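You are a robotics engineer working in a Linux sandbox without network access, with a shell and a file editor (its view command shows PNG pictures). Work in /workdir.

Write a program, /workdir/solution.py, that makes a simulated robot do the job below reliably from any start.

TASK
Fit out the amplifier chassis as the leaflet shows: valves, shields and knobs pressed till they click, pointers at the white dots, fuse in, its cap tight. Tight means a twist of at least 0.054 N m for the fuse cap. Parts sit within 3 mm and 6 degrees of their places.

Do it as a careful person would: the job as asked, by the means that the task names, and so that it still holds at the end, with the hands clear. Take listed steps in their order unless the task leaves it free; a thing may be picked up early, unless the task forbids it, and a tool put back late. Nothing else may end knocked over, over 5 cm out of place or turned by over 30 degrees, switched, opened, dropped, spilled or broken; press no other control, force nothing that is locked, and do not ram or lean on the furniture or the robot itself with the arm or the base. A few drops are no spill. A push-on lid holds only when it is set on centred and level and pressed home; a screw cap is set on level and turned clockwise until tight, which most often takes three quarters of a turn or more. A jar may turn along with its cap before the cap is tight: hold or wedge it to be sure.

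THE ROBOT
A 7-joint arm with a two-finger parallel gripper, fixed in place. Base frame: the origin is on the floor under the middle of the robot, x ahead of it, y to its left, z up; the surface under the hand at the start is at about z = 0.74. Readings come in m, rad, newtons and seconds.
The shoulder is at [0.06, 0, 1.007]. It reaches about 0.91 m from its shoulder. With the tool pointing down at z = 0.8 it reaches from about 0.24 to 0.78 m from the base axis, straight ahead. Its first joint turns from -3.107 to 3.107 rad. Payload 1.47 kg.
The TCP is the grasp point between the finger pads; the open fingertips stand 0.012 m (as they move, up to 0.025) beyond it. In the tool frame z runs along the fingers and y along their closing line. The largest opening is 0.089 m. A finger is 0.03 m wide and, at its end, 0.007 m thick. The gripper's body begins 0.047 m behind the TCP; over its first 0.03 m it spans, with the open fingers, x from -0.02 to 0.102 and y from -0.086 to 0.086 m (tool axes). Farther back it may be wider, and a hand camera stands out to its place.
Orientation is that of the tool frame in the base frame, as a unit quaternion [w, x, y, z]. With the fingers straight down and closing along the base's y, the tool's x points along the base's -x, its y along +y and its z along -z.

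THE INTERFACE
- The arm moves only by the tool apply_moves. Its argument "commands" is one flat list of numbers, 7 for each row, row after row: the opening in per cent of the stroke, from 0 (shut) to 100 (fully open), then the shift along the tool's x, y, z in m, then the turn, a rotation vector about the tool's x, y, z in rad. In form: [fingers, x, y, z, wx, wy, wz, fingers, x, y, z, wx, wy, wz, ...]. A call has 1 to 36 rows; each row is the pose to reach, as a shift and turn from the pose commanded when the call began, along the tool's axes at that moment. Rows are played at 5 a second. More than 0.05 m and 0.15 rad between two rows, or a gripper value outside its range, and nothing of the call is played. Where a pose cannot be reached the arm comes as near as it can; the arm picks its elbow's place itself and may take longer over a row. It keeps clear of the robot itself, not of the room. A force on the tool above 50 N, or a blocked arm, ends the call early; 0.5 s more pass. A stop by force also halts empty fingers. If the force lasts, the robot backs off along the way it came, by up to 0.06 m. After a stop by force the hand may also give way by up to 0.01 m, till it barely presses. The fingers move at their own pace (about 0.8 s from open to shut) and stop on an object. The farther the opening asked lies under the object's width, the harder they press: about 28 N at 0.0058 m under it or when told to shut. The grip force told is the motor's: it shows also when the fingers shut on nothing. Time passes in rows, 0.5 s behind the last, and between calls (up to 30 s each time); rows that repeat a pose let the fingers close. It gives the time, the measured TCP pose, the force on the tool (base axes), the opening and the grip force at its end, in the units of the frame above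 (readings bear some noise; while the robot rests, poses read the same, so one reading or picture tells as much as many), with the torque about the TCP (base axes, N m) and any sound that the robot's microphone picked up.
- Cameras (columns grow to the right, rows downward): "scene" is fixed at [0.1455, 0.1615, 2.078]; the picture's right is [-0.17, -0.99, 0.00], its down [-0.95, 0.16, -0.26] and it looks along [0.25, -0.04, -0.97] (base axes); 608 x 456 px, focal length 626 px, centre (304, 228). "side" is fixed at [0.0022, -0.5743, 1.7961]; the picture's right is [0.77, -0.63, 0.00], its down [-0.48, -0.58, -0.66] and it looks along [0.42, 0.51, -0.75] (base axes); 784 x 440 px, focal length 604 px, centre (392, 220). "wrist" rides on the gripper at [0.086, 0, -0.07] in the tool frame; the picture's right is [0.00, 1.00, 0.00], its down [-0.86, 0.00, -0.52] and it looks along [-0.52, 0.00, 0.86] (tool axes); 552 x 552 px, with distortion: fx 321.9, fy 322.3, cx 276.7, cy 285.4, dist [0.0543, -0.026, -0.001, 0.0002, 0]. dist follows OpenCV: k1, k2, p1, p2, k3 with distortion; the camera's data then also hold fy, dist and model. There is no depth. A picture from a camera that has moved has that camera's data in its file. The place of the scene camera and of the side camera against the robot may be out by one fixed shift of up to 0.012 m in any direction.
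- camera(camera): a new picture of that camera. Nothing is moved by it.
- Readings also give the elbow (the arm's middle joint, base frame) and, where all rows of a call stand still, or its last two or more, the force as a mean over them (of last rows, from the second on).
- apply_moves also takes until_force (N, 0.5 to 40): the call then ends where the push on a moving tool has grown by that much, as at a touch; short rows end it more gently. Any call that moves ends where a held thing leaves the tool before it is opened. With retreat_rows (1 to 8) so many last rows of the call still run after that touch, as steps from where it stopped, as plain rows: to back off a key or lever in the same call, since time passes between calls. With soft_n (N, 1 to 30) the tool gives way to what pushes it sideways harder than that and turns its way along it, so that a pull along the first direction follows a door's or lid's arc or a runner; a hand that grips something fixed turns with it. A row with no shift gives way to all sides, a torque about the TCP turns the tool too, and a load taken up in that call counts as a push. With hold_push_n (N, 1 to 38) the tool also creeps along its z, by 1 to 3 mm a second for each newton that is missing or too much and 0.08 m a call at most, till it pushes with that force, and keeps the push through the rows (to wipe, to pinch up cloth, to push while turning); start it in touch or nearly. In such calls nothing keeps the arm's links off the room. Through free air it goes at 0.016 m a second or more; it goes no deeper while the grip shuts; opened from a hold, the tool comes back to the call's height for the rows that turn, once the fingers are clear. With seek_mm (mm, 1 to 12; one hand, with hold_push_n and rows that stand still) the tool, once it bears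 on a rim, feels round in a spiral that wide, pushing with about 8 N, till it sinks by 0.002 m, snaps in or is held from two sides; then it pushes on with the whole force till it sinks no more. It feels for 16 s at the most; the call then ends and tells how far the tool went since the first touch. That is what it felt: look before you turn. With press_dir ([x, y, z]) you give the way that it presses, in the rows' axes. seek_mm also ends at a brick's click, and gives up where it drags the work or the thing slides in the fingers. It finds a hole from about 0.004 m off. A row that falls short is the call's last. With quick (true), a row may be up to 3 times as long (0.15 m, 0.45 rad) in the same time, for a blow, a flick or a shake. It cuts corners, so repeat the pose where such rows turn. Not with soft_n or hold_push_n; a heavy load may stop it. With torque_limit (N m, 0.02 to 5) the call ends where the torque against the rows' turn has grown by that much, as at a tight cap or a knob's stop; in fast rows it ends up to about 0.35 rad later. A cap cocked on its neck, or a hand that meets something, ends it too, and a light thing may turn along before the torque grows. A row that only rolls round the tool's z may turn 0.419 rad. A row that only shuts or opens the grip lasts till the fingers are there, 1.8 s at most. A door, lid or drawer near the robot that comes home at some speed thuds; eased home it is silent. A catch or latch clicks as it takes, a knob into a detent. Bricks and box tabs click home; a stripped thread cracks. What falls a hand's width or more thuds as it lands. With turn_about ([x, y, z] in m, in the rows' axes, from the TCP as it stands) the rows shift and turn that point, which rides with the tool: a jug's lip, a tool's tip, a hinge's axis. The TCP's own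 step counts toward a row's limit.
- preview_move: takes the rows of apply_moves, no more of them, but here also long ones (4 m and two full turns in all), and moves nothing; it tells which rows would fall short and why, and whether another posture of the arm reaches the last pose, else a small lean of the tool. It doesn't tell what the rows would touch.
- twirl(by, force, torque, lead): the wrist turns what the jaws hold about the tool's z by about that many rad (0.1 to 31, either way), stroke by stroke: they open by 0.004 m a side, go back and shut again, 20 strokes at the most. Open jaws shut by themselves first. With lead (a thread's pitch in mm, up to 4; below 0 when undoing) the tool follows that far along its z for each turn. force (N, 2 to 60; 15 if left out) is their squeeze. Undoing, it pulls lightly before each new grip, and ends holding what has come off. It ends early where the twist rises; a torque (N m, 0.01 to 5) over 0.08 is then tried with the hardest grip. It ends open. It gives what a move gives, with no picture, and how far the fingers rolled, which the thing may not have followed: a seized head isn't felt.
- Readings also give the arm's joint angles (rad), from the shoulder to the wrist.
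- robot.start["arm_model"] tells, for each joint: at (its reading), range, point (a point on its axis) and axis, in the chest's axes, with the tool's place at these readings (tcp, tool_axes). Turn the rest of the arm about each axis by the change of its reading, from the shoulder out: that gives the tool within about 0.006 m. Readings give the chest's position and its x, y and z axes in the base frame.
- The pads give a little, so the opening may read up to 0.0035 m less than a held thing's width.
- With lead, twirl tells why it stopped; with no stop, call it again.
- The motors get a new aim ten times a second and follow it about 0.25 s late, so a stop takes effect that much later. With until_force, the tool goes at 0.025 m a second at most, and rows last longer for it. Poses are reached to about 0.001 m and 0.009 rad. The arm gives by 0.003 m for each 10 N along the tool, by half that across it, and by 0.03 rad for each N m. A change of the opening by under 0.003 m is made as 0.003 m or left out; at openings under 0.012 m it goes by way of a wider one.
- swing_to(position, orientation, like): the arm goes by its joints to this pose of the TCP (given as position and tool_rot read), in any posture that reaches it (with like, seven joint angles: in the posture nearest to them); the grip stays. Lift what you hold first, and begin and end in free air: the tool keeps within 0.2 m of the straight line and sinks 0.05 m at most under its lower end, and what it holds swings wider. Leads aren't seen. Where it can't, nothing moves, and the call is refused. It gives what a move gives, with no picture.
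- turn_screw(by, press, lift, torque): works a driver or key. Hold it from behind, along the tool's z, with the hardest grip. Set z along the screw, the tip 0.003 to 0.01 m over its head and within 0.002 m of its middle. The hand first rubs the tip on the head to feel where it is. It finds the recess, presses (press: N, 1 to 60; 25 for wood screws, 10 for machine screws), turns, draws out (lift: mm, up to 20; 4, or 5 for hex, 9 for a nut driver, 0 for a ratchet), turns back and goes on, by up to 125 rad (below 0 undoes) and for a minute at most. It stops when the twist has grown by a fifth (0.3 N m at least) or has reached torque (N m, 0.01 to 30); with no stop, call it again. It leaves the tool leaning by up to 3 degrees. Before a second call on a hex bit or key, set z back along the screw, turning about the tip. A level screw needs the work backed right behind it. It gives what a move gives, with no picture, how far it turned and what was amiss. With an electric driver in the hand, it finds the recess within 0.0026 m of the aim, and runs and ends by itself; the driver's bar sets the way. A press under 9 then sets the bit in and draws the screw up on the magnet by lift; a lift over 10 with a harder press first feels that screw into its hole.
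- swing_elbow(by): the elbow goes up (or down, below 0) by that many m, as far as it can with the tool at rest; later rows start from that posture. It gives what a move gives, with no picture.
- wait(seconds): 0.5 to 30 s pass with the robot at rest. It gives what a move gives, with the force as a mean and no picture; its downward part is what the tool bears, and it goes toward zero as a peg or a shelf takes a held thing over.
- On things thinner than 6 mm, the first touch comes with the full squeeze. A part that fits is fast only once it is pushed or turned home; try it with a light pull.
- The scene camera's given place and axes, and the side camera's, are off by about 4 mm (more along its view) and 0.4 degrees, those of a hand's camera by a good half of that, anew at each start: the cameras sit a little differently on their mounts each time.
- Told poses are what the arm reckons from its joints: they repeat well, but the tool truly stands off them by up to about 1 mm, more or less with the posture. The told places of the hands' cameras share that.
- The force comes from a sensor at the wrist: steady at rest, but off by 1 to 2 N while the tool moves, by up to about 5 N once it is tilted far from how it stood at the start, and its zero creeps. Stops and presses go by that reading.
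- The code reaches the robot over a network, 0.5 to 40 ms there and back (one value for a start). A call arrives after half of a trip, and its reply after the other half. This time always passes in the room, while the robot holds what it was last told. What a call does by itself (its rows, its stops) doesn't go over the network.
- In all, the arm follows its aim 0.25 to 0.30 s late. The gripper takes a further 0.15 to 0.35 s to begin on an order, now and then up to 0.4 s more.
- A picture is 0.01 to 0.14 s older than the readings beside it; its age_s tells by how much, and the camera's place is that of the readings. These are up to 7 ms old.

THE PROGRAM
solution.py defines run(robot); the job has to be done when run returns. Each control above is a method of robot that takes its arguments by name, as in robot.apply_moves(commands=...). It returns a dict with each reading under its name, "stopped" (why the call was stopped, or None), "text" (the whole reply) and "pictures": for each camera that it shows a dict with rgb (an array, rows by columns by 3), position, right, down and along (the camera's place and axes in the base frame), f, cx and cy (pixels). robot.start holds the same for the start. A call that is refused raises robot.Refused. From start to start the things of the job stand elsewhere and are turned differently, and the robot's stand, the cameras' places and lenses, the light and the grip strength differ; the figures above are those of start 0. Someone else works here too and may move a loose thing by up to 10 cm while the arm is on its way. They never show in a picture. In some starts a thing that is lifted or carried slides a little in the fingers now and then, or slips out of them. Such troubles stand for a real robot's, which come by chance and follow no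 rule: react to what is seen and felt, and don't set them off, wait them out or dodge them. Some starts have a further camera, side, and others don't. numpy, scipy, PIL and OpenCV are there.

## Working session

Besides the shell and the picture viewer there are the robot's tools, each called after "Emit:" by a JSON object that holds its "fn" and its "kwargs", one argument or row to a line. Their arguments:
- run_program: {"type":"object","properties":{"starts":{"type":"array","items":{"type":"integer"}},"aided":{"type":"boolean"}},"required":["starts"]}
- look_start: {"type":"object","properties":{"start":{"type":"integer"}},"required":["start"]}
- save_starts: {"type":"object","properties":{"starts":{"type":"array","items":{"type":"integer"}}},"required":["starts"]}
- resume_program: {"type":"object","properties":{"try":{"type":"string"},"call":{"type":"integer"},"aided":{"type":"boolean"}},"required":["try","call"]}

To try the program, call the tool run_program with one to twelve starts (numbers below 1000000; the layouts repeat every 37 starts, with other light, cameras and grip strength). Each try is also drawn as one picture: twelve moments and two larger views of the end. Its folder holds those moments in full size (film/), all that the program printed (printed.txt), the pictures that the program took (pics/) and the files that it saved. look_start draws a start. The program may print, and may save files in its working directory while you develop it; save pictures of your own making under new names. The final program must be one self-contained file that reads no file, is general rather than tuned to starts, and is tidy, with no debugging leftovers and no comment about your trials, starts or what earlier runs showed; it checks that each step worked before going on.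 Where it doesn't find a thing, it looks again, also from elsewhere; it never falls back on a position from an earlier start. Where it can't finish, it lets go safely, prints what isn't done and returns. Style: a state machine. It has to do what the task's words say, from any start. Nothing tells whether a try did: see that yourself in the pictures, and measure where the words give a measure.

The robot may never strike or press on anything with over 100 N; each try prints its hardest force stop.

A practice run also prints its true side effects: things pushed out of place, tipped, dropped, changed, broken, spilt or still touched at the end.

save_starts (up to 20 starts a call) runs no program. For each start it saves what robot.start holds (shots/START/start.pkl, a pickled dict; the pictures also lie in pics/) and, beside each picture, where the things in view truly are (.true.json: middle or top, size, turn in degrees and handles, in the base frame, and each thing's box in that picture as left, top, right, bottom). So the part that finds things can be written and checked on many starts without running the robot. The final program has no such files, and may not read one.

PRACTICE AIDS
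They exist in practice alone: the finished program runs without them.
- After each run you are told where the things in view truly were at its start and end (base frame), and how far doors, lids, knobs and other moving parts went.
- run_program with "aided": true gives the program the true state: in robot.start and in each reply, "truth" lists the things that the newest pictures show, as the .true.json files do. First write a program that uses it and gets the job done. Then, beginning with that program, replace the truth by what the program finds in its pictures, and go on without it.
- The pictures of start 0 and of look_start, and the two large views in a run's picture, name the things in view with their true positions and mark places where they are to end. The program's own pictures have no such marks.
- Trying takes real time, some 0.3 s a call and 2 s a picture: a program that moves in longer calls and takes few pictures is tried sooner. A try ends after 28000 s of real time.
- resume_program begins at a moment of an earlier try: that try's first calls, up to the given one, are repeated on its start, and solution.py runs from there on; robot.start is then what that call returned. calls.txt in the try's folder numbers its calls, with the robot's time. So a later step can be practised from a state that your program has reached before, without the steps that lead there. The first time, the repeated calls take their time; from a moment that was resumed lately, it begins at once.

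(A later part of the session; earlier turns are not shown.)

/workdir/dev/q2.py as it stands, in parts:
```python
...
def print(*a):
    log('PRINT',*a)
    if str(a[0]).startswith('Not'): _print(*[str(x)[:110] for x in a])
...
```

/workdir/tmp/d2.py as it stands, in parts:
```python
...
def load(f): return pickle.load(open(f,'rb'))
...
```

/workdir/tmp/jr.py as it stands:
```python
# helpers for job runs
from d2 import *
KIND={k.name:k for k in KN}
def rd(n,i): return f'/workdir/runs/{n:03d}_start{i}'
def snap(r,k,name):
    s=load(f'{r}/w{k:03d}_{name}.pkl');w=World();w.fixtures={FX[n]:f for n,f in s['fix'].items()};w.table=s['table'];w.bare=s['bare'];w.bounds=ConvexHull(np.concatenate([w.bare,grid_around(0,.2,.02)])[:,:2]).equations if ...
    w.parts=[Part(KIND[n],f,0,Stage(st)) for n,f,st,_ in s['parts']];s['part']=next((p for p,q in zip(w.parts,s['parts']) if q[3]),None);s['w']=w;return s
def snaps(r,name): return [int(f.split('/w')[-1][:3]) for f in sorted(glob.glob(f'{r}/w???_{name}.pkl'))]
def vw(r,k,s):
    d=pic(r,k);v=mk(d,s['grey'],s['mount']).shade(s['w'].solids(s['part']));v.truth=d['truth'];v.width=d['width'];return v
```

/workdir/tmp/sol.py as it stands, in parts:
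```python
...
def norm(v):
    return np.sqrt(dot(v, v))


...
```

Emit:
{"fn": "run_program", "kwargs": {
  "starts": [207,208,209,210,211,212,213],
  "aided": false
}}

```text
start 207: the program ran to its end; ended at 1153 s after 628 calls; force stops 1, the hardest at 50 N; side effects: none; picture: runs/022_start207/film.png
truly, at the start (base frame, m): amplifier chassis middle [0.411, 0.433, 0.796], turned -138.0 degrees; amplifier fuse middle [0.527, 0.273, 0.761], turned -46.0 degrees; small valve middle [0.293, 0.691, 0.784], turned -47.0 degrees; small valve middle [0.198, 0.698, 0.784], turned -47.0 degrees; small valve middle [0.209, 0.539, 0.751], turned 2.0 degrees; valve shield middle [0.577, 0.426, 0.754], turned 125.0 degrees; valve shield middle [0.667, 0.31, 0.787], turned -46.0 degrees; black output valve middle [0.245, 0.743, 0.795], turned -47.0 degrees; black output valve middle [0.076, 0.66, 0.755], turned 147.0 degrees; brown rectifier valve middle [0.245, 0.647, 0.792], turned -47.0 degrees; red knob middle [0.62, 0.265, 0.766], turned 4.0 degrees; cream knob middle [0.572, 0.315, 0.766], turned -116.0 degrees; fuse cap middle [0.533, 0.192, 0.751], turned 159.0 degrees; fittings block middle [0.596, 0.29, 0.748], turned -46.0 degrees
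truly, at the end (base frame, m): amplifier chassis middle [0.411, 0.433, 0.796], turned -138.0 degrees; small valve middle [0.452, 0.479, 0.825], turned -58.0 degrees; small valve middle [0.497, 0.52, 0.825], turned -98.0 degrees; small valve middle [0.407, 0.438, 0.825], turned 113.0 degrees; valve shield middle [0.452, 0.479, 0.827], turned -177.0 degrees; valve shield middle [0.497, 0.52, 0.827], turned -162.0 degrees; black output valve middle [0.363, 0.392, 0.842], turned 153.0 degrees; black output valve middle [0.317, 0.35, 0.842], turned 138.0 degrees; brown rectifier valve middle [0.452, 0.389, 0.839], turned -137.0 degrees; red knob middle [0.458, 0.563, 0.807], turned -139.0 degrees; cream knob middle [0.413, 0.522, 0.807], turned -138.0 degrees; fuse cap middle [0.275, 0.395, 0.81], turned -94.0 degrees; valve block middle [0.222, 0.673, 0.751], turned -47.0 degrees
Done: the small valve at V1.
Done: the small valve at V2.
Done: the small valve at V3.
Done: the shield at V1.
Done: the shield at V2.
Done: the brown valve at V6.
Done: the black valve at V4.
Done: the black valve at V5.
Done: the red knob at VOLUME.
pick: the cream knob is not where it was seen
The cream knob is not where it was; looking for it.
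Done: the cream knob at TONE.
Done: the fuse at FUSE.
Done: the fuse cap at FUSE.

start 208: the program ran to its end; ended at 1143 s after 605 calls; force stops 0; side effects: none; picture: runs/022_start208/film.png
truly, at the start (base frame, m): amplifier chassis middle [0.368, 0.422, 0.796], turned -145.0 degrees; amplifier fuse middle [0.484, 0.219, 0.761], turned -44.0 degrees; small valve middle [0.244, 0.657, 0.784], turned -43.0 degrees; small valve middle [0.149, 0.656, 0.784], turned -43.0 degrees; small valve middle [0.156, 0.561, 0.784], turned -43.0 degrees; valve shield middle [0.528, 0.364, 0.754], turned 141.0 degrees; valve shield middle [0.622, 0.262, 0.787], turned -44.0 degrees; black output valve middle [0.193, 0.704, 0.795], turned -43.0 degrees; black output valve middle [0.079, 0.548, 0.756], turned -1.0 degrees; brown rectifier valve middle [0.2, 0.609, 0.792], turned -43.0 degrees; red knob middle [0.577, 0.215, 0.766], turned 6.0 degrees; cream knob middle [0.524, 0.305, 0.766], turned -103.0 degrees; fuse cap middle [0.534, 0.17, 0.767], turned -44.0 degrees; valve block middle [0.174, 0.633, 0.751], turned -43.0 degrees
truly, at the end (base frame, m): amplifier chassis middle [0.368, 0.422, 0.796], turned -145.0 degrees; amplifier fuse middle [0.228, 0.403, 0.801], turned -85.0 degrees; small valve middle [0.364, 0.426, 0.826], turned -176.0 degrees; small valve middle [0.414, 0.461, 0.826], turned 165.0 degrees; small valve middle [0.465, 0.496, 0.825], turned -175.0 degrees; valve shield middle [0.415, 0.461, 0.827], turned -122.0 degrees; valve shield middle [0.465, 0.496, 0.827], turned -179.0 degrees; black output valve middle [0.315, 0.387, 0.842], turned 155.0 degrees; black output valve middle [0.263, 0.351, 0.842],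 turned 112.0 degrees; brown rectifier valve middle [0.402, 0.372, 0.839], turned -145.0 degrees; red knob middle [0.432, 0.544, 0.807], turned -146.0 degrees; cream knob middle [0.382, 0.509, 0.807], turned -146.0 degrees; fuse cap middle [0.228, 0.402, 0.81], turned -158.0 degrees; valve block middle [0.174, 0.633, 0.751], turned -43.0 degrees
Done: the small valve at V1.
Done: the small valve at V2.
Done: the small valve at V3.
Done: the shield at V1.
pick: the shield is not where it was seen
The shield is not where it was; looking for it.
Done: the shield at V2.
Done: the brown valve at V6.
Done: the black valve at V4.
Done: the black valve at V5.
Done: the red knob at VOLUME.
Done: the cream knob at TONE.
Done: the fuse at FUSE.
Done: the fuse cap at FUSE.

start 209: the program ran to its end; ended at 1271 s after 654 calls; force stops 1, the hardest at 50 N; side effects: none; picture: runs/022_start209/film.png
truly, at the start (base frame, m): amplifier chassis middle [0.378, 0.378, 0.796], turned -45.0 degrees; amplifier fuse middle [0.49, 0.151, 0.761], turned -45.0 degrees; small valve middle [0.301, 0.594, 0.75], turned 18.0 degrees; small valve middle [0.145, 0.583, 0.784], turned -45.0 degrees; small valve middle [0.186, 0.435, 0.75], turned -37.0 degrees; valve shield middle [0.526, 0.274, 0.754], turned 132.0 degrees; valve shield middle [0.629, 0.191, 0.787], turned -45.0 degrees; black output valve middle [0.191, 0.629, 0.795], turned -45.0 degrees; black output valve middle [0.068, 0.483, 0.755], turned -127.0 degrees; brown rectifier valve middle [0.194, 0.534, 0.792], turned -45.0 degrees; red knob middle [0.583, 0.145, 0.766], turned 5.0 degrees; cream knob middle [0.534, 0.195, 0.766], turned -115.0 degrees; fuse cap middle [0.535, 0.031, 0.751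], turned 113.0 degrees; valve block middle [0.169, 0.559, 0.751], turned -45.0 degrees
truly, at the end (base frame, m): amplifier chassis middle [0.378, 0.378, 0.796], turned -45.0 degrees; small valve middle [0.374, 0.374, 0.825], turned -71.0 degrees; small valve middle [0.288, 0.46, 0.825], turned -85.0 degrees; small valve middle [0.331, 0.417, 0.825], turned -149.0 degrees; valve shield middle [0.331, 0.417, 0.827], turned -138.0 degrees; valve shield middle [0.288, 0.46, 0.827], turned -163.0 degrees; black output valve middle [0.421, 0.332, 0.842], turned -45.0 degrees; black output valve middle [0.465, 0.287, 0.842], turned -147.0 degrees; brown rectifier valve middle [0.421, 0.421, 0.839], turned -45.0 degrees; red knob middle [0.247, 0.419, 0.807], turned -46.0 degrees; cream knob middle [0.29, 0.376, 0.807], turned -45.0 degrees; fuse cap middle [0.422, 0.244, 0.81], turned 81.0 degrees; fittings block middle [0.559, 0.17, 0.748], turned -45.0 degrees; amplifier leaflet middle [0.613, 0.505, 0.873], turned -54.0 degrees
Done: the small valve at V1.
Done: the small valve at V2.
Done: the small valve at V3.
Done: the shield at V1.
pick: the shield is not where it was seen
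The shield is not where it was; looking for it.
Done: the shield at V2.
Done: the brown valve at V6.
Done: the black valve at V4.
Done: the black valve at V5.
Done: the red knob at VOLUME.
Done: the cream knob at TONE.
Done: the fuse at FUSE.
Done: the fuse cap at FUSE.

start 210: the program ran to its end; ended at 5911 s after 2934 calls; force stops 1, the hardest at 50 N; side effects: none; picture: runs/022_start210/film.png
truly, at the start (base frame, m): amplifier chassis middle [0.324, 0.463, 0.796], turned -46.0 degrees; amplifier fuse middle [0.423, 0.22, 0.761], turned -48.0 degrees; small valve middle [0.158, 0.695, 0.784], turned -48.0 degrees; small valve middle [0.063, 0.704, 0.784], turned -48.0 degrees; small valve middle [0.072, 0.534, 0.75], turned -71.0 degrees; valve shield middle [0.518, 0.305, 0.787], turned -48.0 degrees; valve shield middle [0.564, 0.253, 0.787], turned -48.0 degrees; black output valve middle [0.111, 0.747, 0.795], turned -48.0 degrees; black output valve middle [-0.035, 0.564, 0.755], turned 131.0 degrees; brown rectifier valve middle [0.109, 0.652, 0.792], turned -48.0 degrees; red knob middle [0.516, 0.209, 0.766], turned 2.0 degrees; cream knob middle [0.425, 0.32, 0.751], turned -115.0 degrees; fuse cap middle [0.387, 0.08, 0.751], turned -54.0 degrees; valve block middle [0.086, 0.678, 0.751], turned -48.0 degrees
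truly, at the end (base frame, m): amplifier chassis middle [0.324, 0.463, 0.796], turned -46.0 degrees; amplifier fuse middle [0.423, 0.22, 0.761], turned -48.0 degrees; small valve middle [0.277, 0.503, 0.825], turned -65.0 degrees; small valve middle [0.234, 0.546, 0.825], turned 74.0 degrees; small valve middle [0.319, 0.459, 0.825], turned -120.0 degrees; valve shield middle [0.234, 0.546, 0.827], turned 75.0 degrees; valve shield middle [0.277, 0.503, 0.827], turned 147.0 degrees; black output valve middle [0.366, 0.416, 0.842], turned 33.0 degrees; black output valve middle [0.41, 0.371, 0.842], turned -11.0 degrees; brown rectifier valve middle [0.367, 0.505, 0.839], turned -41.0 degrees; red knob middle [0.193, 0.506, 0.807], turned -46.0 degrees; cream knob middle [0.583, 0.044, 0.75], turned 104.0 degrees; fuse cap middle [0.387, 0.08, 0.751], turned -54.0 degrees; valve block middle [0.086, 0.678, 0.751], turned -48.0 degrees
Done: the small valve at V1.
Done: the small valve at V2.
Done: the small valve at V3.
Done: the shield at V1.
Done: the shield at V2.
Done: the brown valve at V6.
Done: the black valve at V4.
Done: the black valve at V5.
Done: the red knob at VOLUME.
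The cream knob is not where it was; looking for it.
choose: no cream knob was found
The cream knob is not where it was; looking for it.
search: stopped in row 16: the arm was blocked (arm near the robot's body); the commanded pose is now the measured one
The cream knob is not where it was; looking for it.
choose: no cream knob was found
The cream knob is not where it was; looking for it.
choose: no cream knob was found
The cream knob is not where it was; looking for it.
choose: no cream knob was found
The cream knob is not where it was; looking for it.
choose: no cream knob was found
The cream knob is not where it was; looking for it.
choose: no cream knob was found
The cream knob is not where it was; looking for it.
choose: no cream knob was found
Not done: the cream knob at TONE.
Not done: the fuse at FUSE.
Not done: the fuse cap at FUSE.

start 211: the program ran to its end; ended at 1215 s after 653 calls; force stops 0; side effects: none; picture: runs/022_start211/film.png
truly, at the start (base frame, m): amplifier chassis middle [0.378, 0.449, 0.796], turned -45.0 degrees; amplifier fuse middle [0.49, 0.222, 0.761], turned -45.0 degrees; small valve middle [0.286, 0.623, 0.751], turned 48.0 degrees; small valve middle [0.154, 0.683, 0.784], turned -44.0 degrees; small valve middle [0.21, 0.574, 0.75], turned 136.0 degrees; valve shield middle [0.58, 0.311, 0.787], turned -45.0 degrees; valve shield middle [0.629, 0.262, 0.787], turned -45.0 degrees; black output valve middle [0.2, 0.73, 0.795], turned -44.0 degrees; black output valve middle [0.109, 0.637, 0.795], turned -44.0 degrees; brown rectifier valve middle [0.204, 0.635, 0.792], turned -44.0 degrees; red knob middle [0.583, 0.216, 0.766], turned 5.0 degrees; cream knob middle [0.515, 0.316, 0.75], turned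 -175.0 degrees; fuse cap middle [0.567, 0.081, 0.751], turned 44.0 degrees; valve block middle [0.179, 0.659, 0.751], turned -44.0 degrees
truly, at the end (base frame, m): amplifier chassis middle [0.378, 0.449, 0.796], turned -45.0 degrees; amplifier fuse middle [0.422, 0.315, 0.801], turned -165.0 degrees; small valve middle [0.374, 0.445, 0.825], turned -81.0 degrees; small valve middle [0.288, 0.531, 0.825], turned 85.0 degrees; small valve middle [0.331, 0.488, 0.825], turned -30.0 degrees; valve shield middle [0.288, 0.531, 0.827], turned 90.0 degrees; valve shield middle [0.331, 0.488, 0.827], turned 140.0 degrees; black output valve middle [0.465, 0.358, 0.842], turned 45.0 degrees; black output valve middle [0.421, 0.403, 0.842], turned -45.0 degrees; brown rectifier valve middle [0.42, 0.492, 0.839], turned -45.0 degrees; red knob middle [0.247, 0.49, 0.807], turned -46.0 degrees; cream knob middle [0.29, 0.447, 0.807], turned -47.0 degrees; fuse cap middle [0.422, 0.315, 0.81], turned -67.0 degrees; fittings block middle [0.559, 0.241, 0.748], turned -45.0 degrees
Done: the small valve at V1.
Done: the small valve at V2.
Done: the small valve at V3.
Done: the shield at V1.
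Done: the shield at V2.
Done: the brown valve at V6.
Done: the black valve at V4.
Done: the black valve at V5.
Done: the red knob at VOLUME.
Done: the cream knob at TONE.
Done: the fuse at FUSE.
The fuse cap is not where it was; looking for it.
Done: the fuse cap at FUSE.

start 212: the program ran to its end; ended at 1187 s after 613 calls; force stops 1, the hardest at 50 N; side effects: none; picture: runs/022_start212/film.png
truly, at the start (base frame, m): amplifier chassis middle [0.289, 0.512, 0.796], turned 48.0 degrees; amplifier fuse middle [0.466, 0.259, 0.761], turned -43.0 degrees; small valve middle [0.222, 0.741, 0.751], turned 141.0 degrees; small valve middle [0.124, 0.676, 0.784], turned -42.0 degrees; small valve middle [0.132, 0.58, 0.784], turned -42.0 degrees; valve shield middle [0.553, 0.352, 0.787], turned -43.0 degrees; valve shield middle [0.604, 0.304, 0.787], turned -43.0 degrees; black output valve middle [0.168, 0.724, 0.795], turned -42.0 degrees; black output valve middle [-0.01, 0.652, 0.756], turned 172.0 degrees; brown rectifier valve middle [0.176, 0.629, 0.792], turned -42.0 degrees; red knob middle [0.559, 0.256, 0.766], turned 7.0 degrees; cream knob middle [0.474, 0.368, 0.751], turned 129.0 degrees; fuse cap middle [0.517, 0.211, 0.767], turned -43.0 degrees; valve block middle [0.15, 0.652, 0.751], turned -42.0 degrees
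truly, at the end (base frame, m): amplifier chassis middle [0.289, 0.512, 0.796], turned 48.0 degrees; amplifier fuse middle [0.421, 0.562, 0.801], turned 108.0 degrees; small valve middle [0.293, 0.508, 0.825], turned 70.0 degrees; small valve middle [0.252, 0.463, 0.825], turned 77.0 degrees; small valve middle [0.211, 0.418, 0.825], turned 97.0 degrees; valve shield middle [0.211, 0.418, 0.827], turned 14.0 degrees; valve shield middle [0.252, 0.463, 0.827], turned -5.0 degrees; black output valve middle [0.333, 0.557, 0.842], turned 37.0 degrees; black output valve middle [0.375, 0.603, 0.842], turned -50.0 degrees; brown rectifier valve middle [0.245, 0.552, 0.839], turned 127.0 degrees; red knob middle [0.254, 0.379, 0.807], turned 46.0 degrees; cream knob middle [0.295, 0.424, 0.807], turned 47.0 degrees; fuse cap middle [0.421, 0.562, 0.81], turned 27.0 degrees; fittings block middle [0.534, 0.28, 0.748], turned -43.0 degrees; valve block middle [0.15, 0.652, 0.751], turned -42.0 degrees
Done: the small valve at V1.
Done: the small valve at V2.
Done: the small valve at V3.
Done: the shield at V1.
Done: the shield at V2.
Done: the brown valve at V6.
Done: the black valve at V4.
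Done: the black valve at V5.
Done: the red knob at VOLUME.
Done: the cream knob at TONE.
Done: the fuse at FUSE.
Done: the fuse cap at FUSE.

start 213: the program ran to its end; ended at 1658 s after 901 calls; force stops 0; side effects: none; picture: runs/022_start213/film.png
truly, at the start (base frame, m): amplifier chassis middle [0.289, 0.485, 0.796], turned -37.0 degrees; amplifier fuse middle [0.401, 0.267, 0.761], turned -48.0 degrees; small valve middle [0.172, 0.728, 0.751], turned 119.0 degrees; small valve middle [0.039, 0.689, 0.784], turned -45.0 degrees; small valve middle [0.082, 0.555, 0.75], turned -60.0 degrees; valve shield middle [0.495, 0.353, 0.787], turned -48.0 degrees; valve shield middle [0.542, 0.301, 0.787], turned -48.0 degrees; black output valve middle [0.085, 0.735, 0.795], turned -45.0 degrees; black output valve middle [-0.007, 0.643, 0.795], turned -45.0 degrees; brown rectifier valve middle [0.088, 0.64, 0.792], turned -45.0 degrees; red knob middle [0.494, 0.258, 0.766], turned 2.0 degrees; cream knob middle [0.447, 0.309, 0.766], turned -118.0 degrees; fuse cap middle [0.487, 0.126, 0.751], turned 179.0 degrees; valve block middle [0.063, 0.665, 0.751], turned -45.0 degrees
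truly, at the end (base frame, m): amplifier chassis middle [0.289, 0.485, 0.796], turned -37.0 degrees; small valve middle [0.286, 0.479, 0.826], turned 97.0 degrees; small valve middle [0.189, 0.555, 0.826], turned -98.0 degrees; small valve middle [0.237, 0.518, 0.825], turned 85.0 degrees; valve shield middle [0.189, 0.554, 0.827], turned 98.0 degrees; valve shield middle [0.237, 0.517, 0.827], turned 124.0 degrees; black output valve middle [0.388, 0.407, 0.842], turned -127.0 degrees; black output valve middle [0.338, 0.445, 0.842], turned -37.0 degrees; brown rectifier valve middle [0.326, 0.533, 0.839], turned -37.0 degrees; red knob middle [0.153, 0.508, 0.807], turned -38.0 degrees; cream knob middle [0.202, 0.471, 0.807], turned -40.0 degrees; fuse cap middle [0.35, 0.357, 0.81], turned -169.0 degrees; fittings block middle [0.47, 0.283, 0.748], turned -48.0 degrees; amplifier leaflet middle [0.502, 0.639, 0.873], turned -45.0 degrees
Done: the small valve at V1.
The small valve is not where it was; looking for it.
Done: the small valve at V2.
The small valve has slid in the fingers.
press: the small valve did not go home
pick: the small valve is stuck
The small valve is not where it was; looking for it.
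pick: stopped in row 5: the held thing left the tool; the commanded pose is now the measured one
pick: the small valve is not where it was seen
The small valve is not where it was; looking for it.
Done: the small valve at V3.
Done: the shield at V1.
Done: the shield at V2.
Done: the brown valve at V6.
Done: the black valve at V4.
Done: the black valve at V5.
Done: the red knob at VOLUME.
Done: the cream knob at TONE.
Done: the fuse at FUSE.
Done: the fuse cap at FUSE.
```

```bash
cd /workdir; ls runs/022_start210/pics | wc -l; ls runs/022_start210/pics | head -8; ls runs/022_start210/pics | tail -3; cat runs/022_start210/pics/$(ls runs/022_start210/pics | grep json | sed -n 5p); grep -c camera runs/022_start210/calls.txt; cat src/h_eyes.py
```

```text
2072
000_scene.json
000_scene.png
000_side.json
000_side.png
000_wrist.json
000_wrist.png
001_scene.json
001_scene.png
996_wrist.png
998_wrist.json
998_wrist.png
{"position": [-0.0286, 0.353, 1.0951], "right": [-0.001, 1.0, 0.0018], "down": [0.8564, -0.0, 0.5164], "along": [0.5164, 0.0021, -0.8564], "f": 321.9, "cx": 276.7, "cy": 285.4, "fy": 322.3, "dist": [0.0543, -0.026, -0.001, 0.0002, 0], "model": "radial", "age_s": 0.03}1033
# ------------------------------------------------------------------------------------- looking

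GUARD = 5.0


class Observer:
    """Takes the hand camera about and keeps the world up to date with what it sees."""

    def __init__(self, robot):
        self.robot, self.arm, self.world = robot, Arm(robot), World()
        self.planner = GripPlanner(self.arm.kinematics, self.world)
        self.mount, self.grey = np.eye(4), None

    def travel(self, goal, opening=None, load=np.zeros((0, 3), np.float32)):
        """Goes straight up, then across to the pose above the goal, setting the jaws on the way if told to."""
        arm = self.arm
        opening = arm.opening if opening is None else opening
        points = np.concatenate([hand_points(arm.width), hand_points(opening), load])
        raised = self.planner.above(arm.aim, points)
        if raised[2, 3] > arm.aim[2, 3] + 0.005:
            arm.line(raised, 0.03)
        self.raise_elbow(points)
        arm.opening = opening
        arm.play(self.planner.route(raised, arm.joints[6], self.planner.above(goal, points), points))
        arm.trim()
        self.raise_elbow(points)

    def approach(self, goal, **options):
        self.travel(goal, **options)
        if self.arm.feel(goal, GUARD, 0.02):
            raise Trouble('the hand met something on its way down')
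        self.arm.trim()

    def raise_elbow(self, points):
        """The elbow wanders as the tool moves; this brings it back to where the planner has it, if the robot can."""
        arm = self.arm
        joints, ease = (column[0] for column in arm.kinematics.solve(arm.tool[None]))
        if ease > 0 and abs(joints - arm.joints).max() > 0.4:
            swept = arm.kinematics.chain(np.linspace(arm.joints, joints, 5))[2]
            if clearance(swept, points, self.world.solids()).min() > 0.012:
                with contextlib.suppress(self.robot.Refused):
                    arm.perform('swing_to', position=arm.reply['position'], orientation=arm.reply['tool_rot'],
                                like=joints.tolist())

    def picture(self, camera='wrist'):
        picture = self.robot.camera(camera=camera)['pictures'][camera]
        return dict(picture, tool=self.arm.tool, width=self.arm.width)

    def view(self, picture):
        hand = [solid.at(picture['tool']) for solid in hand_solids(picture['width'])]
        return View(picture, self.grey, self.mount, hand)

    def glance(self, without=None):
        return self.view(self.picture()).shade(self.world.solids(without))

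    def look_at(self, target, direction, without=None, remove=0.2):
        """A list with one view of the target from about that direction, or none if it cannot be had."""
        goal = self.planner.viewpoint(target, direction, self.arm.aim, self.arm.joints[6], without, remove)
        if goal is None:
            return []
        self.travel(goal, OPEN)
        return [self.glance(without)]

    def bearing_of_work(self):
        """The direction in which the cameras see most of the chassis's blue."""
        kinematics = self.arm.kinematics
        places = grid_around(vec(*kinematics.shoulder[:2], TABLE + 0.05), 0.8, 0.01)
        blue = np.zeros(len(places))
        for picture in (self.picture('scene'), self.picture()):
            blue += View(picture, table_colour([picture])).shade([]).tone_match(places, BLUE)[0] > 0.8
        bearings, present = kinematics.bearing(places), kinematics.bearing(place_of(self.arm.tool))
        return present + np.median(wrap(bearings[blue > 0] - present)) if blue.any() else present

    def sweep(self, middle, span):
        """Pictures from high above the leaflet, along an arc over the table."""
        kinematics, pictures = self.arm.kinematics, []
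        bearings = middle + np.linspace(-span, span, int(2 * span / 0.3) + 1)
        side = 1.0 if self.arm.joints[6] > 0 else -1.0
        for bearing in bearings[::1 if kinematics.bearing(place_of(self.arm.tool)) < middle else -1]:
            goal = kinematics.from_polar([bearing + 0.05 * side, 0.55, TABLE + 0.325, -0.3 * side, 0, 1.57 * side])
            if self.planner.ease(goal[None])[0] > 0:
                self.travel(goal, OPEN)
                pictures.append(self.picture())
        return pictures

    def find_furniture(self, span):
        pictures = self.sweep(self.bearing_of_work(), span)
        self.grey = table_colour(pictures)
        views, world = [self.view(picture) for picture in pictures], World()
        scene = self.picture('scene')
        scene = View(scene, table_colour([scene]))
        centre = vec(*views[len(views) // 2].eye[:2], TABLE)
        for fixture in (CHASSIS, FITTINGS_BLOCK, VALVE_BLOCK, LEAFLET):
            sources = [view.shade(world.furniture()) for view in views + [scene] * (fixture is LEAFLET)]
            frame, merit = world.find_fixture(fixture, sources, centre, 0.5)
            if merit < 0.45:
                raise Trouble(f'the {fixture.name} was not found')
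            world.fixtures[fixture], centre = frame, place_of(world.fixtures.get(CHASSIS, frame))
        world.tell_blocks_apart(views)
        self.world.move_chassis(world.fixtures[CHASSIS])
        self.world.fixtures = world.fixtures
        return views

    def views_of_chassis(self):
        frame = self.world.fixtures[CHASSIS]
        looks = (-0.06, (-0.6, -0.3)), (0, (0, -0.8)), (0.06, (0.6, -0.3)), (0, (0, 0.5)), (0, (0, 0))
        return [view for x, lean in looks
                for view in self.look_at(transform(frame, vec(x, -0.02, 0.06)), rotate(frame, vec(*lean, 1)))]

    def views_of_block(self, block):
        frame = self.world.fixtures[block]
        offsets = rotate(frame, vec((85, 90, 85, -85, -90, -85), (-115, 0, 115, 115, 0, -115)) * MM)
        return self.views_around(place_of(frame), offsets)

    def views_around(self, centre, offsets):
        return [view for offset in offsets for view in
                self.look_at(self.world.ground(centre + offset) + Z * 0.012, Z + 0.3 * unit(offset), remove=0.23)]

    def locate_chassis(self, views):
        """Fits the chassis to the views till it stays put. While it is bare, this also calibrates the hand camera."""
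        world = self.world
        for _ in range(8):
            before = world.fixtures[CHASSIS]
            frame = fit(CHASSIS, before, views, freedoms(0.01, 0.001, 0, 0.1), (12, 12, 8, 8, 6, 4, 3, 2, 1.2, 1),
                        None if world.parts else self.mount)[0]
            world.move_chassis(frame)
            if norm(place_of(frame) - place_of(before)) < 0.3 * MM and match(CHASSIS, frame[None], views)[0][0] > 0.48:
                return
        raise Trouble('the chassis was not seen clearly')

    def survey(self, span):
        """Finds the furniture and all loose parts anew."""
        world, views = self.world, self.find_furniture(span)
        world.parts, world.refuted = [part for part in world.parts if part.stage >= Stage.SET_IN], []
        close = {VALVE_BLOCK: self.views_of_block(VALVE_BLOCK), CHASSIS: self.views_of_chassis(),
                 FITTINGS_BLOCK: self.views_of_block(FITTINGS_BLOCK)}
        views = [view.shade(world.solids()) for view in sum(close.values(), views)]
        self.locate_chassis(views)
        world.table = world.fixtures[CHASSIS][2, 3]
        for fixture in (VALVE_BLOCK, FITTINGS_BLOCK, LEAFLET):
            frame = shift(z=world.table - TABLE) @ world.fixtures[fixture]
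            world.fixtures[fixture] = fit(fixture, frame, views, freedoms(0.005, spin=0.03), (6, 4, 2, 1))[0]
        world.map_table([view.shade(world.solids()) for view in views])
        for block, kinds in ((VALVE_BLOCK, VALVES), (FITTINGS_BLOCK, set(DESCENTS) - set(VALVES))):
            places = world.ground(grid_around(place_of(world.fixtures[block]), 0.25, 0.004))
            near = (world.gap(block, places) < 0.12) & (world.gap(CHASSIS, places) > 0)
            world.take_in(kinds, places[near], close[block])

    def search(self, centre):
        """Looks for the missing parts around a place."""
        around = round_about(4) + self.arm.kinematics.bearing(centre) + np.pi / 4
        views = self.views_around(centre, 0.06 * vec(np.cos(around), np.sin(around)))
        self.world.check_furniture(views)
        self.world.take_in(DESCENTS, self.world.ground(grid_around(centre, 0.15, 0.004)), views)

    def comb(self, start):
        """Searches all the table within reach, from the start outward, till no part is missing."""
        places = np.concatenate([self.world.bare, place_of(np.array(list(self.world.fixtures.values())))])
        places = places[norm((places - self.arm.kinematics.shoulder)[:, :2]) < 0.75]
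        while len(places) and self.world.missing():
            centre = places[norm(places - start).argmin()]
            places = places[norm(places - centre) > 0.2]
            self.search(centre)

    def inspect(self, part):
        """Looks closely at a part and corrects its pose. Returns the views, or none if it is not there."""
        kind, way = part.kind, axis_of(part.frame) * (1, 1, 0)
        if norm(way) < 0.5:
            way = 0.5 * np.cross(Z, unit(part.middle * (1, 1, 0)))
        way = way * (1.0 if kind.mouth else 0.5) * np.sign(way @ (place_of(self.arm.tool) - part.middle))
        views = [view for side in (way, -way) for view in self.look_at(part.middle, Z + side, part, 0.17)]
        self.world.check_furniture(views)
        starts = [part.frame] + [end_for_end(kind, part.frame)] * bool(kind.mouth)
        starts += [climb(lambda frames: likeness(kind, frames, views, 1.5 * MM, 32), frame, 2 * leeway(kind, frame), 3)
                   for frame in starts]
        seen = max((settle(kind, frame, views) for frame in starts),
                   key=lambda guess: guess.merit + mouth_match(kind, guess.frame, views))
        merits = [seen.merit] + [0.7 * likeness(kind, seen.frame[None], [view])[0] for view in views]
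        if max(merits) < 0.8 * CONVINCING:
            return []
        part.frame = pointing(kind, seen.frame, views) if kind in KNOBS and seen.upright else seen.frame
        return views
```

View /workdir/runs/022_start210/film.png

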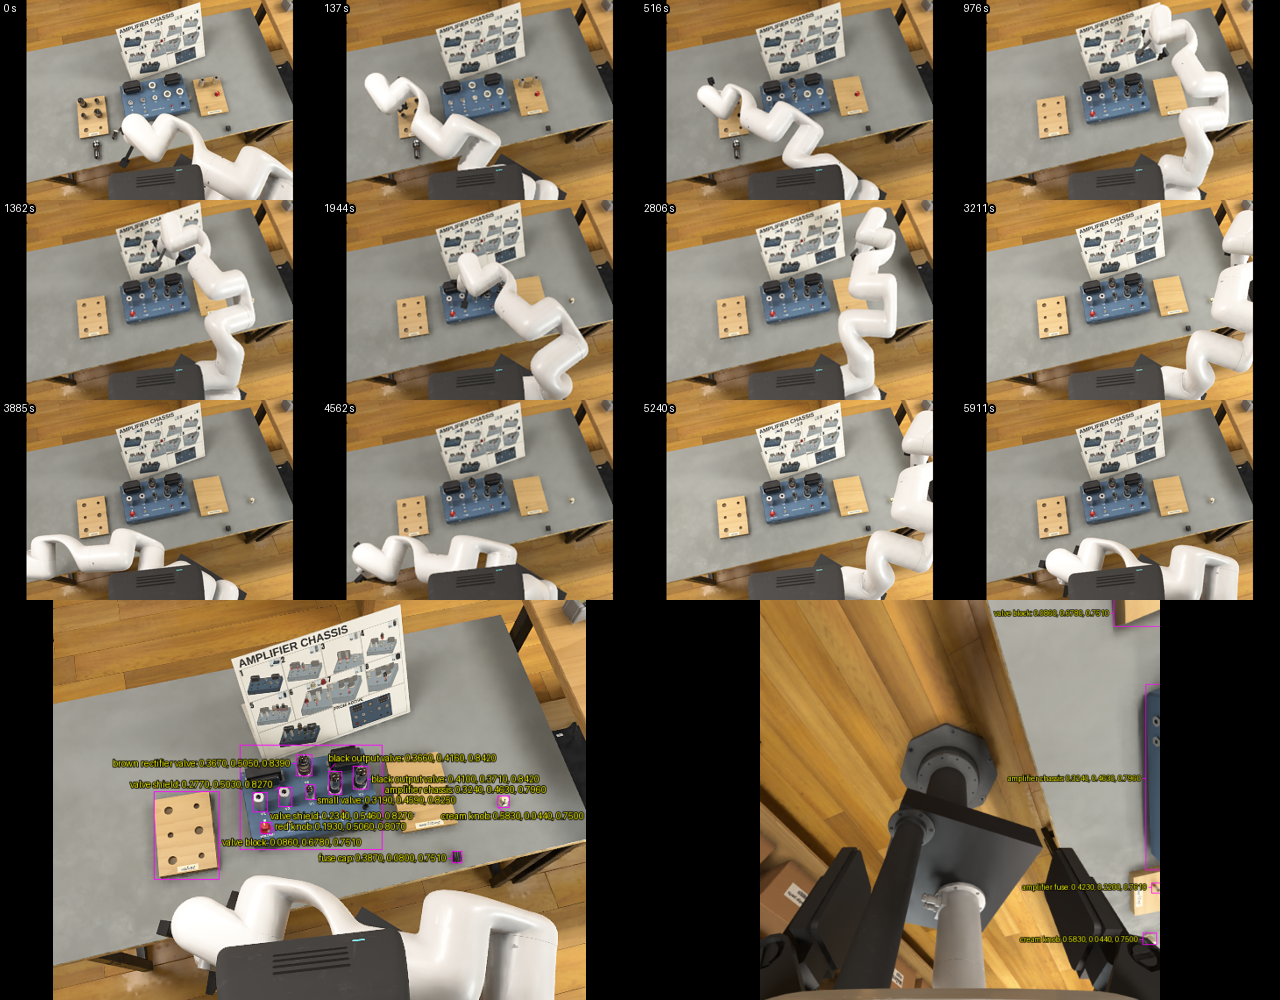

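```bash
cd /workdir/tmp && cat > pl.py <<'E'
# helpers for plain runs (pics/ only)
from jr import *
import json
def pics(r): return sorted(int(os.path.basename(f).split('_')[0]) for f in glob.glob(r+'/pics/*_wrist.json'))
def pj(r,k): return json.load(open(f'{r}/pics/{k:03d}_wrist.json'))
def pp(r,k): return dict(pj(r,k),rgb=cv2.imread(f'{r}/pics/{k:03d}_wrist.png')[...,::-1].copy())
def prj(d,P):
    v=np.array(P)-d['position'];z=v@d['along'];x=np.array([v@d['right'],v@d['down']])/z;r2=x@x;x=x*(1+d['dist'][0]*r2+d['dist'][1]*r2*r2)
    return x*d['f']+(d['cx'],d['cy']),z,norm(v)
def crops(r,P,ks,half=40,sc=2,cols=8,out='a.png'):
    T=[]
    for k in ks:
        d=pp(r,k);(u,v),z,n=prj(d,P);im=cv2.getRectSubPix(d['rgb'],(2*half,2*half),(float(u),float(v)));im=cv2.resize(im,None,fx=sc,fy=sc,interpolation=cv2.INTER_CUBIC)
        cv2.putText(im,str(k),(2,12),0,.45,(255,255,0));T.append(im[...,::-1])
    while len(T)%cols: T.append(T[0]*0)
    if os.path.exists(out): os.remove(out)
    cv2.imwrite(out,np.vstack([np.hstack(T[i:i+cols]) for i in range(0,len(T),cols)]))
def near(r,P,lo=0,hi=9999,dist=.3):
    o=[]
    for k in pics(r):
        (u,v),z,n=prj(pj(r,k),P)
        if lo<=k<=hi and z>0 and n<dist and 20<u<530 and 20<v<500: o.append(k)
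    return o
E
cat > t1.py <<'E'
from pl import *
r=rd(22,210);P=[.583,.044,.75];ks=near(r,P,400);print(ks[:60]);crops(r,P,ks[:16])
E
python t1.py; cat ../src/c_vision.py
```

```text
# -------------------------------------------------------------------------------------- vision

def sample(image, pixels):
    flat = np.float32(pixels).reshape(-1, 2)
    rows = np.resize(flat, (len(flat) // 4096 + 1, min(len(flat) + 1, 4096), 2))
    found = cv2.remap(image, rows, None, cv2.INTER_LINEAR, borderMode=cv2.BORDER_REPLICATE)
    return found.reshape((-1,) + image.shape[2:])[:len(flat)].reshape(pixels.shape[:-1] + image.shape[2:])


def table_colour(pictures):
    """The log colour of the grey top, which fills much of these pictures."""
    logs = np.log(np.concatenate([picture['rgb'][::4, ::4].reshape(-1, 3) for picture in pictures]) + 4.0)
    logs = logs[logs.min(1) > np.log(70)]
    colour = np.zeros(3)
    for limit in (0.25, 0.12, 0.06):
        tint = np.ptp(logs - colour, axis=1)
        colour = np.median(logs[tint <= max(limit, np.quantile(tint, 0.05))], 0)
    return colour


class View:
    """A picture with its camera, its edge directions and its tones."""

    def __init__(self, picture, grey, mount=np.eye(4), hand=()):
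        axes = np.stack([picture['right'], picture['down'], picture['along']], -1)
        self.told = pose(picture['position'], Rotation.from_matrix(axes).as_matrix())
        self.camera, self.hand = self.told @ mount, list(hand)
        self.focal = np.float32([picture['f'], picture.get('fy', picture['f'])])
        self.centre = np.float32([picture['cx'], picture['cy']])
        self.lens = np.float32(picture.get('dist', np.zeros(5)))
        rgb = np.float32(picture['rgb'])
        self.size = np.array(rgb.shape[1::-1])
        self.image = 1.3 * np.log(cv2.GaussianBlur(rgb, (0, 0), 0.6) + 70)
        across, down = (cv2.Sobel(self.image, -1, *order) / 8 for order in ((1, 0), (0, 1)))
        energy = dot(across, across) + dot(down, down) + 1e-9
        self.contrast = np.sqrt(energy)
        doubled = np.stack([dot(across, across) - dot(down, down), 2 * dot(across, down)], -1)
        self.grain = doubled * (1 / (energy + 0.02 * self.contrast + 0.035 ** 2))[..., None]
        self.tones = self.sort_colours(np.log(cv2.GaussianBlur(rgb, (0, 0), 0.9) + 4) - np.float32(grey))
        self.green, self.depths = np.log(rgb[..., 1] + 10), None

    @staticmethod
    def sort_colours(logs):
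        light, red, yellow = logs.mean(-1), logs[..., 0] - logs[..., 1], logs[..., 1] - logs[..., 2]
        warm = red + yellow
        plain, lit = ramp(abs(warm), 0.42, 0.25), ramp(light, -1.1, -0.7)
        tones = {DARK: ramp(light, -0.35, -0.8), PALE: ramp(light, -0.5, 0.05) * plain,
                 WHITE: ramp(light, -0.05, 0.15) * plain, RED: ramp(red - yellow, 0, 0.15) * ramp(red, 0.15, 0.3),
                 AMBER: ramp(red - yellow, -0.2, -0.05) * ramp(red, 0.25, 0.4),
                 CREAM: ramp(warm, 0.06, 0.13) * ramp(warm, 0.45, 0.33) * lit, STEEL: plain * lit,
                 BLUE: ramp(warm, -0.15, -0.3), GREY: ramp(abs(warm), 0.16, 0.09) * lit,
                 WOOD: ramp(warm, 0.28, 0.4) * ramp(warm, 0.9, 0.72) * ramp(yellow - red, 0, 0.06) * lit}
        return np.uint8(255 * np.stack([tones[tone] for tone in sorted(tones)], -1))

    @property
    def eye(self):
        return place_of(self.camera)

    def project(self, points):
        """Pixels of the points, and their distances (infinite outside the picture)."""
        local = transform(inverse(self.camera).astype(points.dtype), points.reshape(-1, 3)).reshape(points.shape)
        depth = np.maximum(local[..., 2], 1e-4)
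        x, y = np.clip(local[..., 0] / depth, -1.1, 1.1), np.clip(local[..., 1] / depth, -1.1, 1.1)
        k1, k2, p1, p2, _ = self.lens
        r2 = x * x + y * y
        scale = 1 + r2 * (k1 + k2 * r2) + 2 * (p1 * y + p2 * x)
        u = (x * scale + p2 * r2) * self.focal[0] + self.centre[0]
        v = (y * scale + p1 * r2) * self.focal[1] + self.centre[1]
        inside = (u > 2) & (v > 2) & (u < self.size[0] - 3) & (v < self.size[1] * (0.91 if self.hand else 0.99))
        return np.stack([u, v], -1), np.where(inside, norm(local), np.inf)

    def shade(self, solids):
        """Notes how far the eye sees at each pixel before the hand or one of these solids is in the way."""
        pixels = np.float32(np.stack(np.meshgrid(*(np.arange(0, n, 2) for n in self.size)), -1))
        flat = (pixels + 0.5 - self.centre) / self.focal
        r2 = dot(flat, flat)
        flat /= (1 + r2 * (self.lens[0] + self.lens[1] * r2))[..., None]
        rays = rotate(self.camera, unit(vec(flat[..., 0], flat[..., 1], 1)))
        self.depths = np.full(rays.shape[:2], 9.0, np.float32)
        for solid in self.hand + list(solids):
            corners = self.project(solid.corners())[0] / 2
            low, high = np.maximum(corners.min(0) - 4, 0).astype(int), np.maximum(corners.max(0) + 5, 0).astype(int)
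            area = np.s_[low[1]:high[1], low[0]:high[0]]
            self.depths[area] = np.minimum(self.depths[area], solid.depth(self.eye, rays[area]))
        return self

    def find(self, points):
        """Pixels of the points, whole and exact, and which of them are in plain sight."""
        pixels, distances = self.project(points)
        columns, rows = np.moveaxis(np.clip(pixels + 0.5, 0, self.size - 1).astype(int), -1, 0)
        return pixels, (rows, columns), distances < self.depths[rows // 2, columns // 2] + 0.006

    def tone_match(self, spots, tones):
        _, cells, seen = self.find(spots)
        return self.tones[cells + (tones,)] * seen / np.float32(255), seen

    def edge_match(self, points, tangents, blur):
        pixels, _, seen = self.find(points)
        run = unit(self.project(points + tangents * np.float32(MM))[0] - pixels)
        width = min(blur * self.focal[0] / np.median(norm(points[:, 0] - self.eye)), 6)
        grain = sample(cv2.GaussianBlur(self.grain, (0, 0), width) if blur else self.grain, pixels)
        match = grain[..., 0] * (run[..., 1] ** 2 - run[..., 0] ** 2) - 2 * grain[..., 1] * run[..., 0] * run[..., 1]
        return (match * seen).mean(-1), seen.mean(-1)

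    def edge_offsets(self, points, tangents, reach):
        """For points in sight: the way across their edge, how far off the picture has it, and a weight."""
        seen = self.find(points)[2]
        points, tangents = points[seen], tangents[seen]
        normals, pixel = unit(np.cross(tangents, points - self.eye)), norm(points - self.eye) / self.focal[0]
        steps = np.arange(-2 * reach - 1, 2 * reach + 1.01, 0.25)
        line = points[:, None] + (normals * pixel[:, None])[:, None] * steps[:, None]
        beside = (tangents * pixel[:, None])[:, None]
        strip = sum(sample(self.image, self.project(line + k * beside)[0]) for k in (-1, 0, 1)) / 3
        slope, steps = norm(strip[:, 4:] - strip[:, :-4]), steps[2:-2]
        before, here, after = slope[:, :-2], slope[:, 1:-1], slope[:, 2:]
        merit = (here >= before) * (here > after) * here / (here + 0.06) * np.exp(-0.5 * (steps[1:-1] / reach) ** 2)
        best = np.arange(len(points)), merit.argmax(1)
        fine = 0.125 * (after - before)[best] / np.maximum((2 * here - before - after)[best], 1e-6)
        return points, normals, (steps[1:-1][best[1]] + np.clip(fine, -0.2, 0.2)) * pixel, merit[best], pixel


def match(shape, frames, views, blur=0.0, count=96, edges=True):
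    """How well the views bear out the shape at each pose: by its edges, and by its tones."""
    along = np.zeros((2, len(frames)))
    within = np.zeros((2, len(frames), shape.marks(frames[:1], Z, count)[2].shape[1]), np.float32)
    for view in views:
        near = np.flatnonzero(angle_between(place_of(frames) - view.eye, axis_of(view.camera)) < shape.sight)
        for batch in np.array_split(near, len(near) // 8000 + 1) if len(near) else ():
            points, tangents, spots, tones = shape.marks(frames[batch], view.eye, count)
            within[:, batch] += view.tone_match(spots, tones)
            if edges:
                along[:, batch] += view.edge_match(points, tangents, blur)
    return along[0] / np.maximum(along[1], 0.8), (within[0] / np.maximum(within[1], 1)).mean(-1)


def fit(shape, frame, views, freedom, reaches=(3, 2, 1.2, 1), mount=None):
    """Moves the shape till its edges lie on those of the views.

    freedom: its columns are the steps (shift, turn) that the pose may be off by. With a mount, the
    hand camera's place on the wrist is corrected as well, in place. Returns the pose and its covariance.
    """
    start, mounted, count = frame, np.copy(mount), freedom.shape[1]
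    slack = np.diag([3 * MM] * 3 + [0.005] * 3) * (mount is not None)
    state, information = np.zeros(count + 6), np.eye(count + 6)
    for reach in reaches:
        rows, misses, weights = [np.zeros((0, count + 6))], [[]], [[]]
        for view in views:
            points, tangents = (column[0] for column in shape.marks(frame[None], view.eye, 128)[:2])
            if view.find(points)[2].any():
                points, normals, offsets, merit, pixel = view.edge_offsets(points, tangents, reach)
                own = np.hstack([normals, np.cross(points - place_of(frame), normals)]) @ freedom
                axes = view.camera[:3, :3]
                lens = -np.hstack([normals @ axes, np.cross(points - view.eye, normals) @ axes]) @ slack
                rows.append(np.hstack([own, lens]) / pixel[:, None])
                misses.append(offsets / pixel)
                weights.append(merit)
        rows, misses, weights = map(np.concatenate, (rows, misses, weights))
        misses = misses + rows @ state
        for _ in range(5):
            trust = 2 * weights / (1 + ((misses - rows @ state) / (0.5 * reach)) ** 2)
            information = (rows.T * trust) @ rows + np.eye(count + 6)
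            state = np.linalg.solve(information, (rows.T * trust) @ misses)
        frame = nudge(start, freedom @ state[:count])
        if mount is not None:
            mount[:] = mounted @ nudge(np.eye(4), slack @ state[count:])
            for view in views:
                view.camera = view.told @ mount
    return frame, freedom @ np.linalg.inv(information)[:count, :count] @ freedom.T


def brightness(points, facing, views):
    """The log brightness at these points of a flat face, in each view that shows it; NaN where hidden."""
    found = [view.find(points) + (view,) for view in views
             if angle_between(view.eye - points.reshape(-1, 3)[0], facing) < 1.25]
    return [np.where(seen, sample(view.green, pixels), np.nan) for pixels, _, seen, view in found if seen.mean() > 0.5]


def mouth_match(kind, frame, views):
    """How much better than chance the views show the rim of a part's opening; 0 where they cannot tell."""
    if not kind.mouth:
        return 0.0
    (height, radius), around = kind.mouth, round_about(36)
    rim = transform(frame, vec(radius * np.cos(around), radius * np.sin(around), height) * MM)
    along, facing = rotate(frame, vec(-np.sin(around), np.cos(around))), axis_of(frame) * (1 if height else -1)
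    found, shown = sum(np.ravel(view.edge_match(rim[None], along[None], 0.3 * MM))
                       for view in views if angle_between(view.eye - rim[0], facing) < 1.25) + np.zeros(2)
    return found / shown - 0.25 if shown > 0.5 else 0.0


def pointing(kind, frame, views):
    """A knob's pose turned about its axis till its y runs along the pointer line on its top."""
    angles, asides = combinations(round_about(360), np.linspace(-1, 1, 21))
    line = vec(*np.meshgrid((-1.5, -0.6, 0.6, 1.5), np.linspace(0.5, 8.2, 12)), 0) * MM
    tops = frame @ turn(Z, angles) @ shift(asides * MM, 0, kind.length)
    lights = brightness(transform(tops[:, None], line), axis_of(frame), views)
    stripes = sum(np.nan_to_num(light @ (-1, 1, 1, -1)).mean(1) for light in lights) * (1 if kind is RED_KNOB else -1)
    if np.max(stripes) < 0.3:
        raise Trouble(f'the pointer of the {kind.name} was not seen')
    return frame @ turn(Z, angles[np.argmax(stripes * (1 - 0.02 * asides ** 2))])


def freedoms(slide=0.0, rise=0.0, lean=0.0, spin=0.0):
    return np.diag([slide, slide, rise, lean, lean, spin])


def climb(merit, frame, freedom, rounds=5, tries=120):
    """The pose of highest merit near the frame, by a random search that narrows down."""
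    draws = np.random.default_rng(0).normal(size=(rounds, tries, freedom.shape[1]))
    draws[:, 0] = 0
    for k, draw in enumerate(draws):
        frames = nudge(frame, draw @ freedom.T * 0.6 ** k)
        frame = frames[np.argmax(merit(frames))]
    return frame

Traceback (most recent call last):
  File "/workdir/tmp/t1.py", line 2, in <module>
    r=rd(22,210);P=[.583,.044,.75];ks=near(r,P,400);print(ks[:60]);crops(r,P,ks[:16])
                                      ~~~~^^^^^^^^^
  File "/workdir/tmp/pl.py", line 20, in near
    for k in pics(r):
             ~~~~^^^
  File "/workdir/tmp/pl.py", line 4, in pics
    def pics(r): return sorted(int(os.path.basename(f).split('_')[0]) for f in glob.glob(r+'/pics/*_wrist.json'))
                        ~~~~~~^^^^^^^^^^^^^^^^^^^^^^^^^^^^^^^^^^^^^^^^^^^^^^^^^^^^^^^^^^^^^^^^^^^^^^^^^^^^^^^^^^^
  File "/workdir/tmp/pl.py", line 4, in <genexpr>
    def pics(r): return sorted(int(os.path.basename(f).split('_')[0]) for f in glob.glob(r+'/pics/*_wrist.json'))
                                   ^^
NameError: name 'os' is not defined. Did you forget to import 'os'?
```

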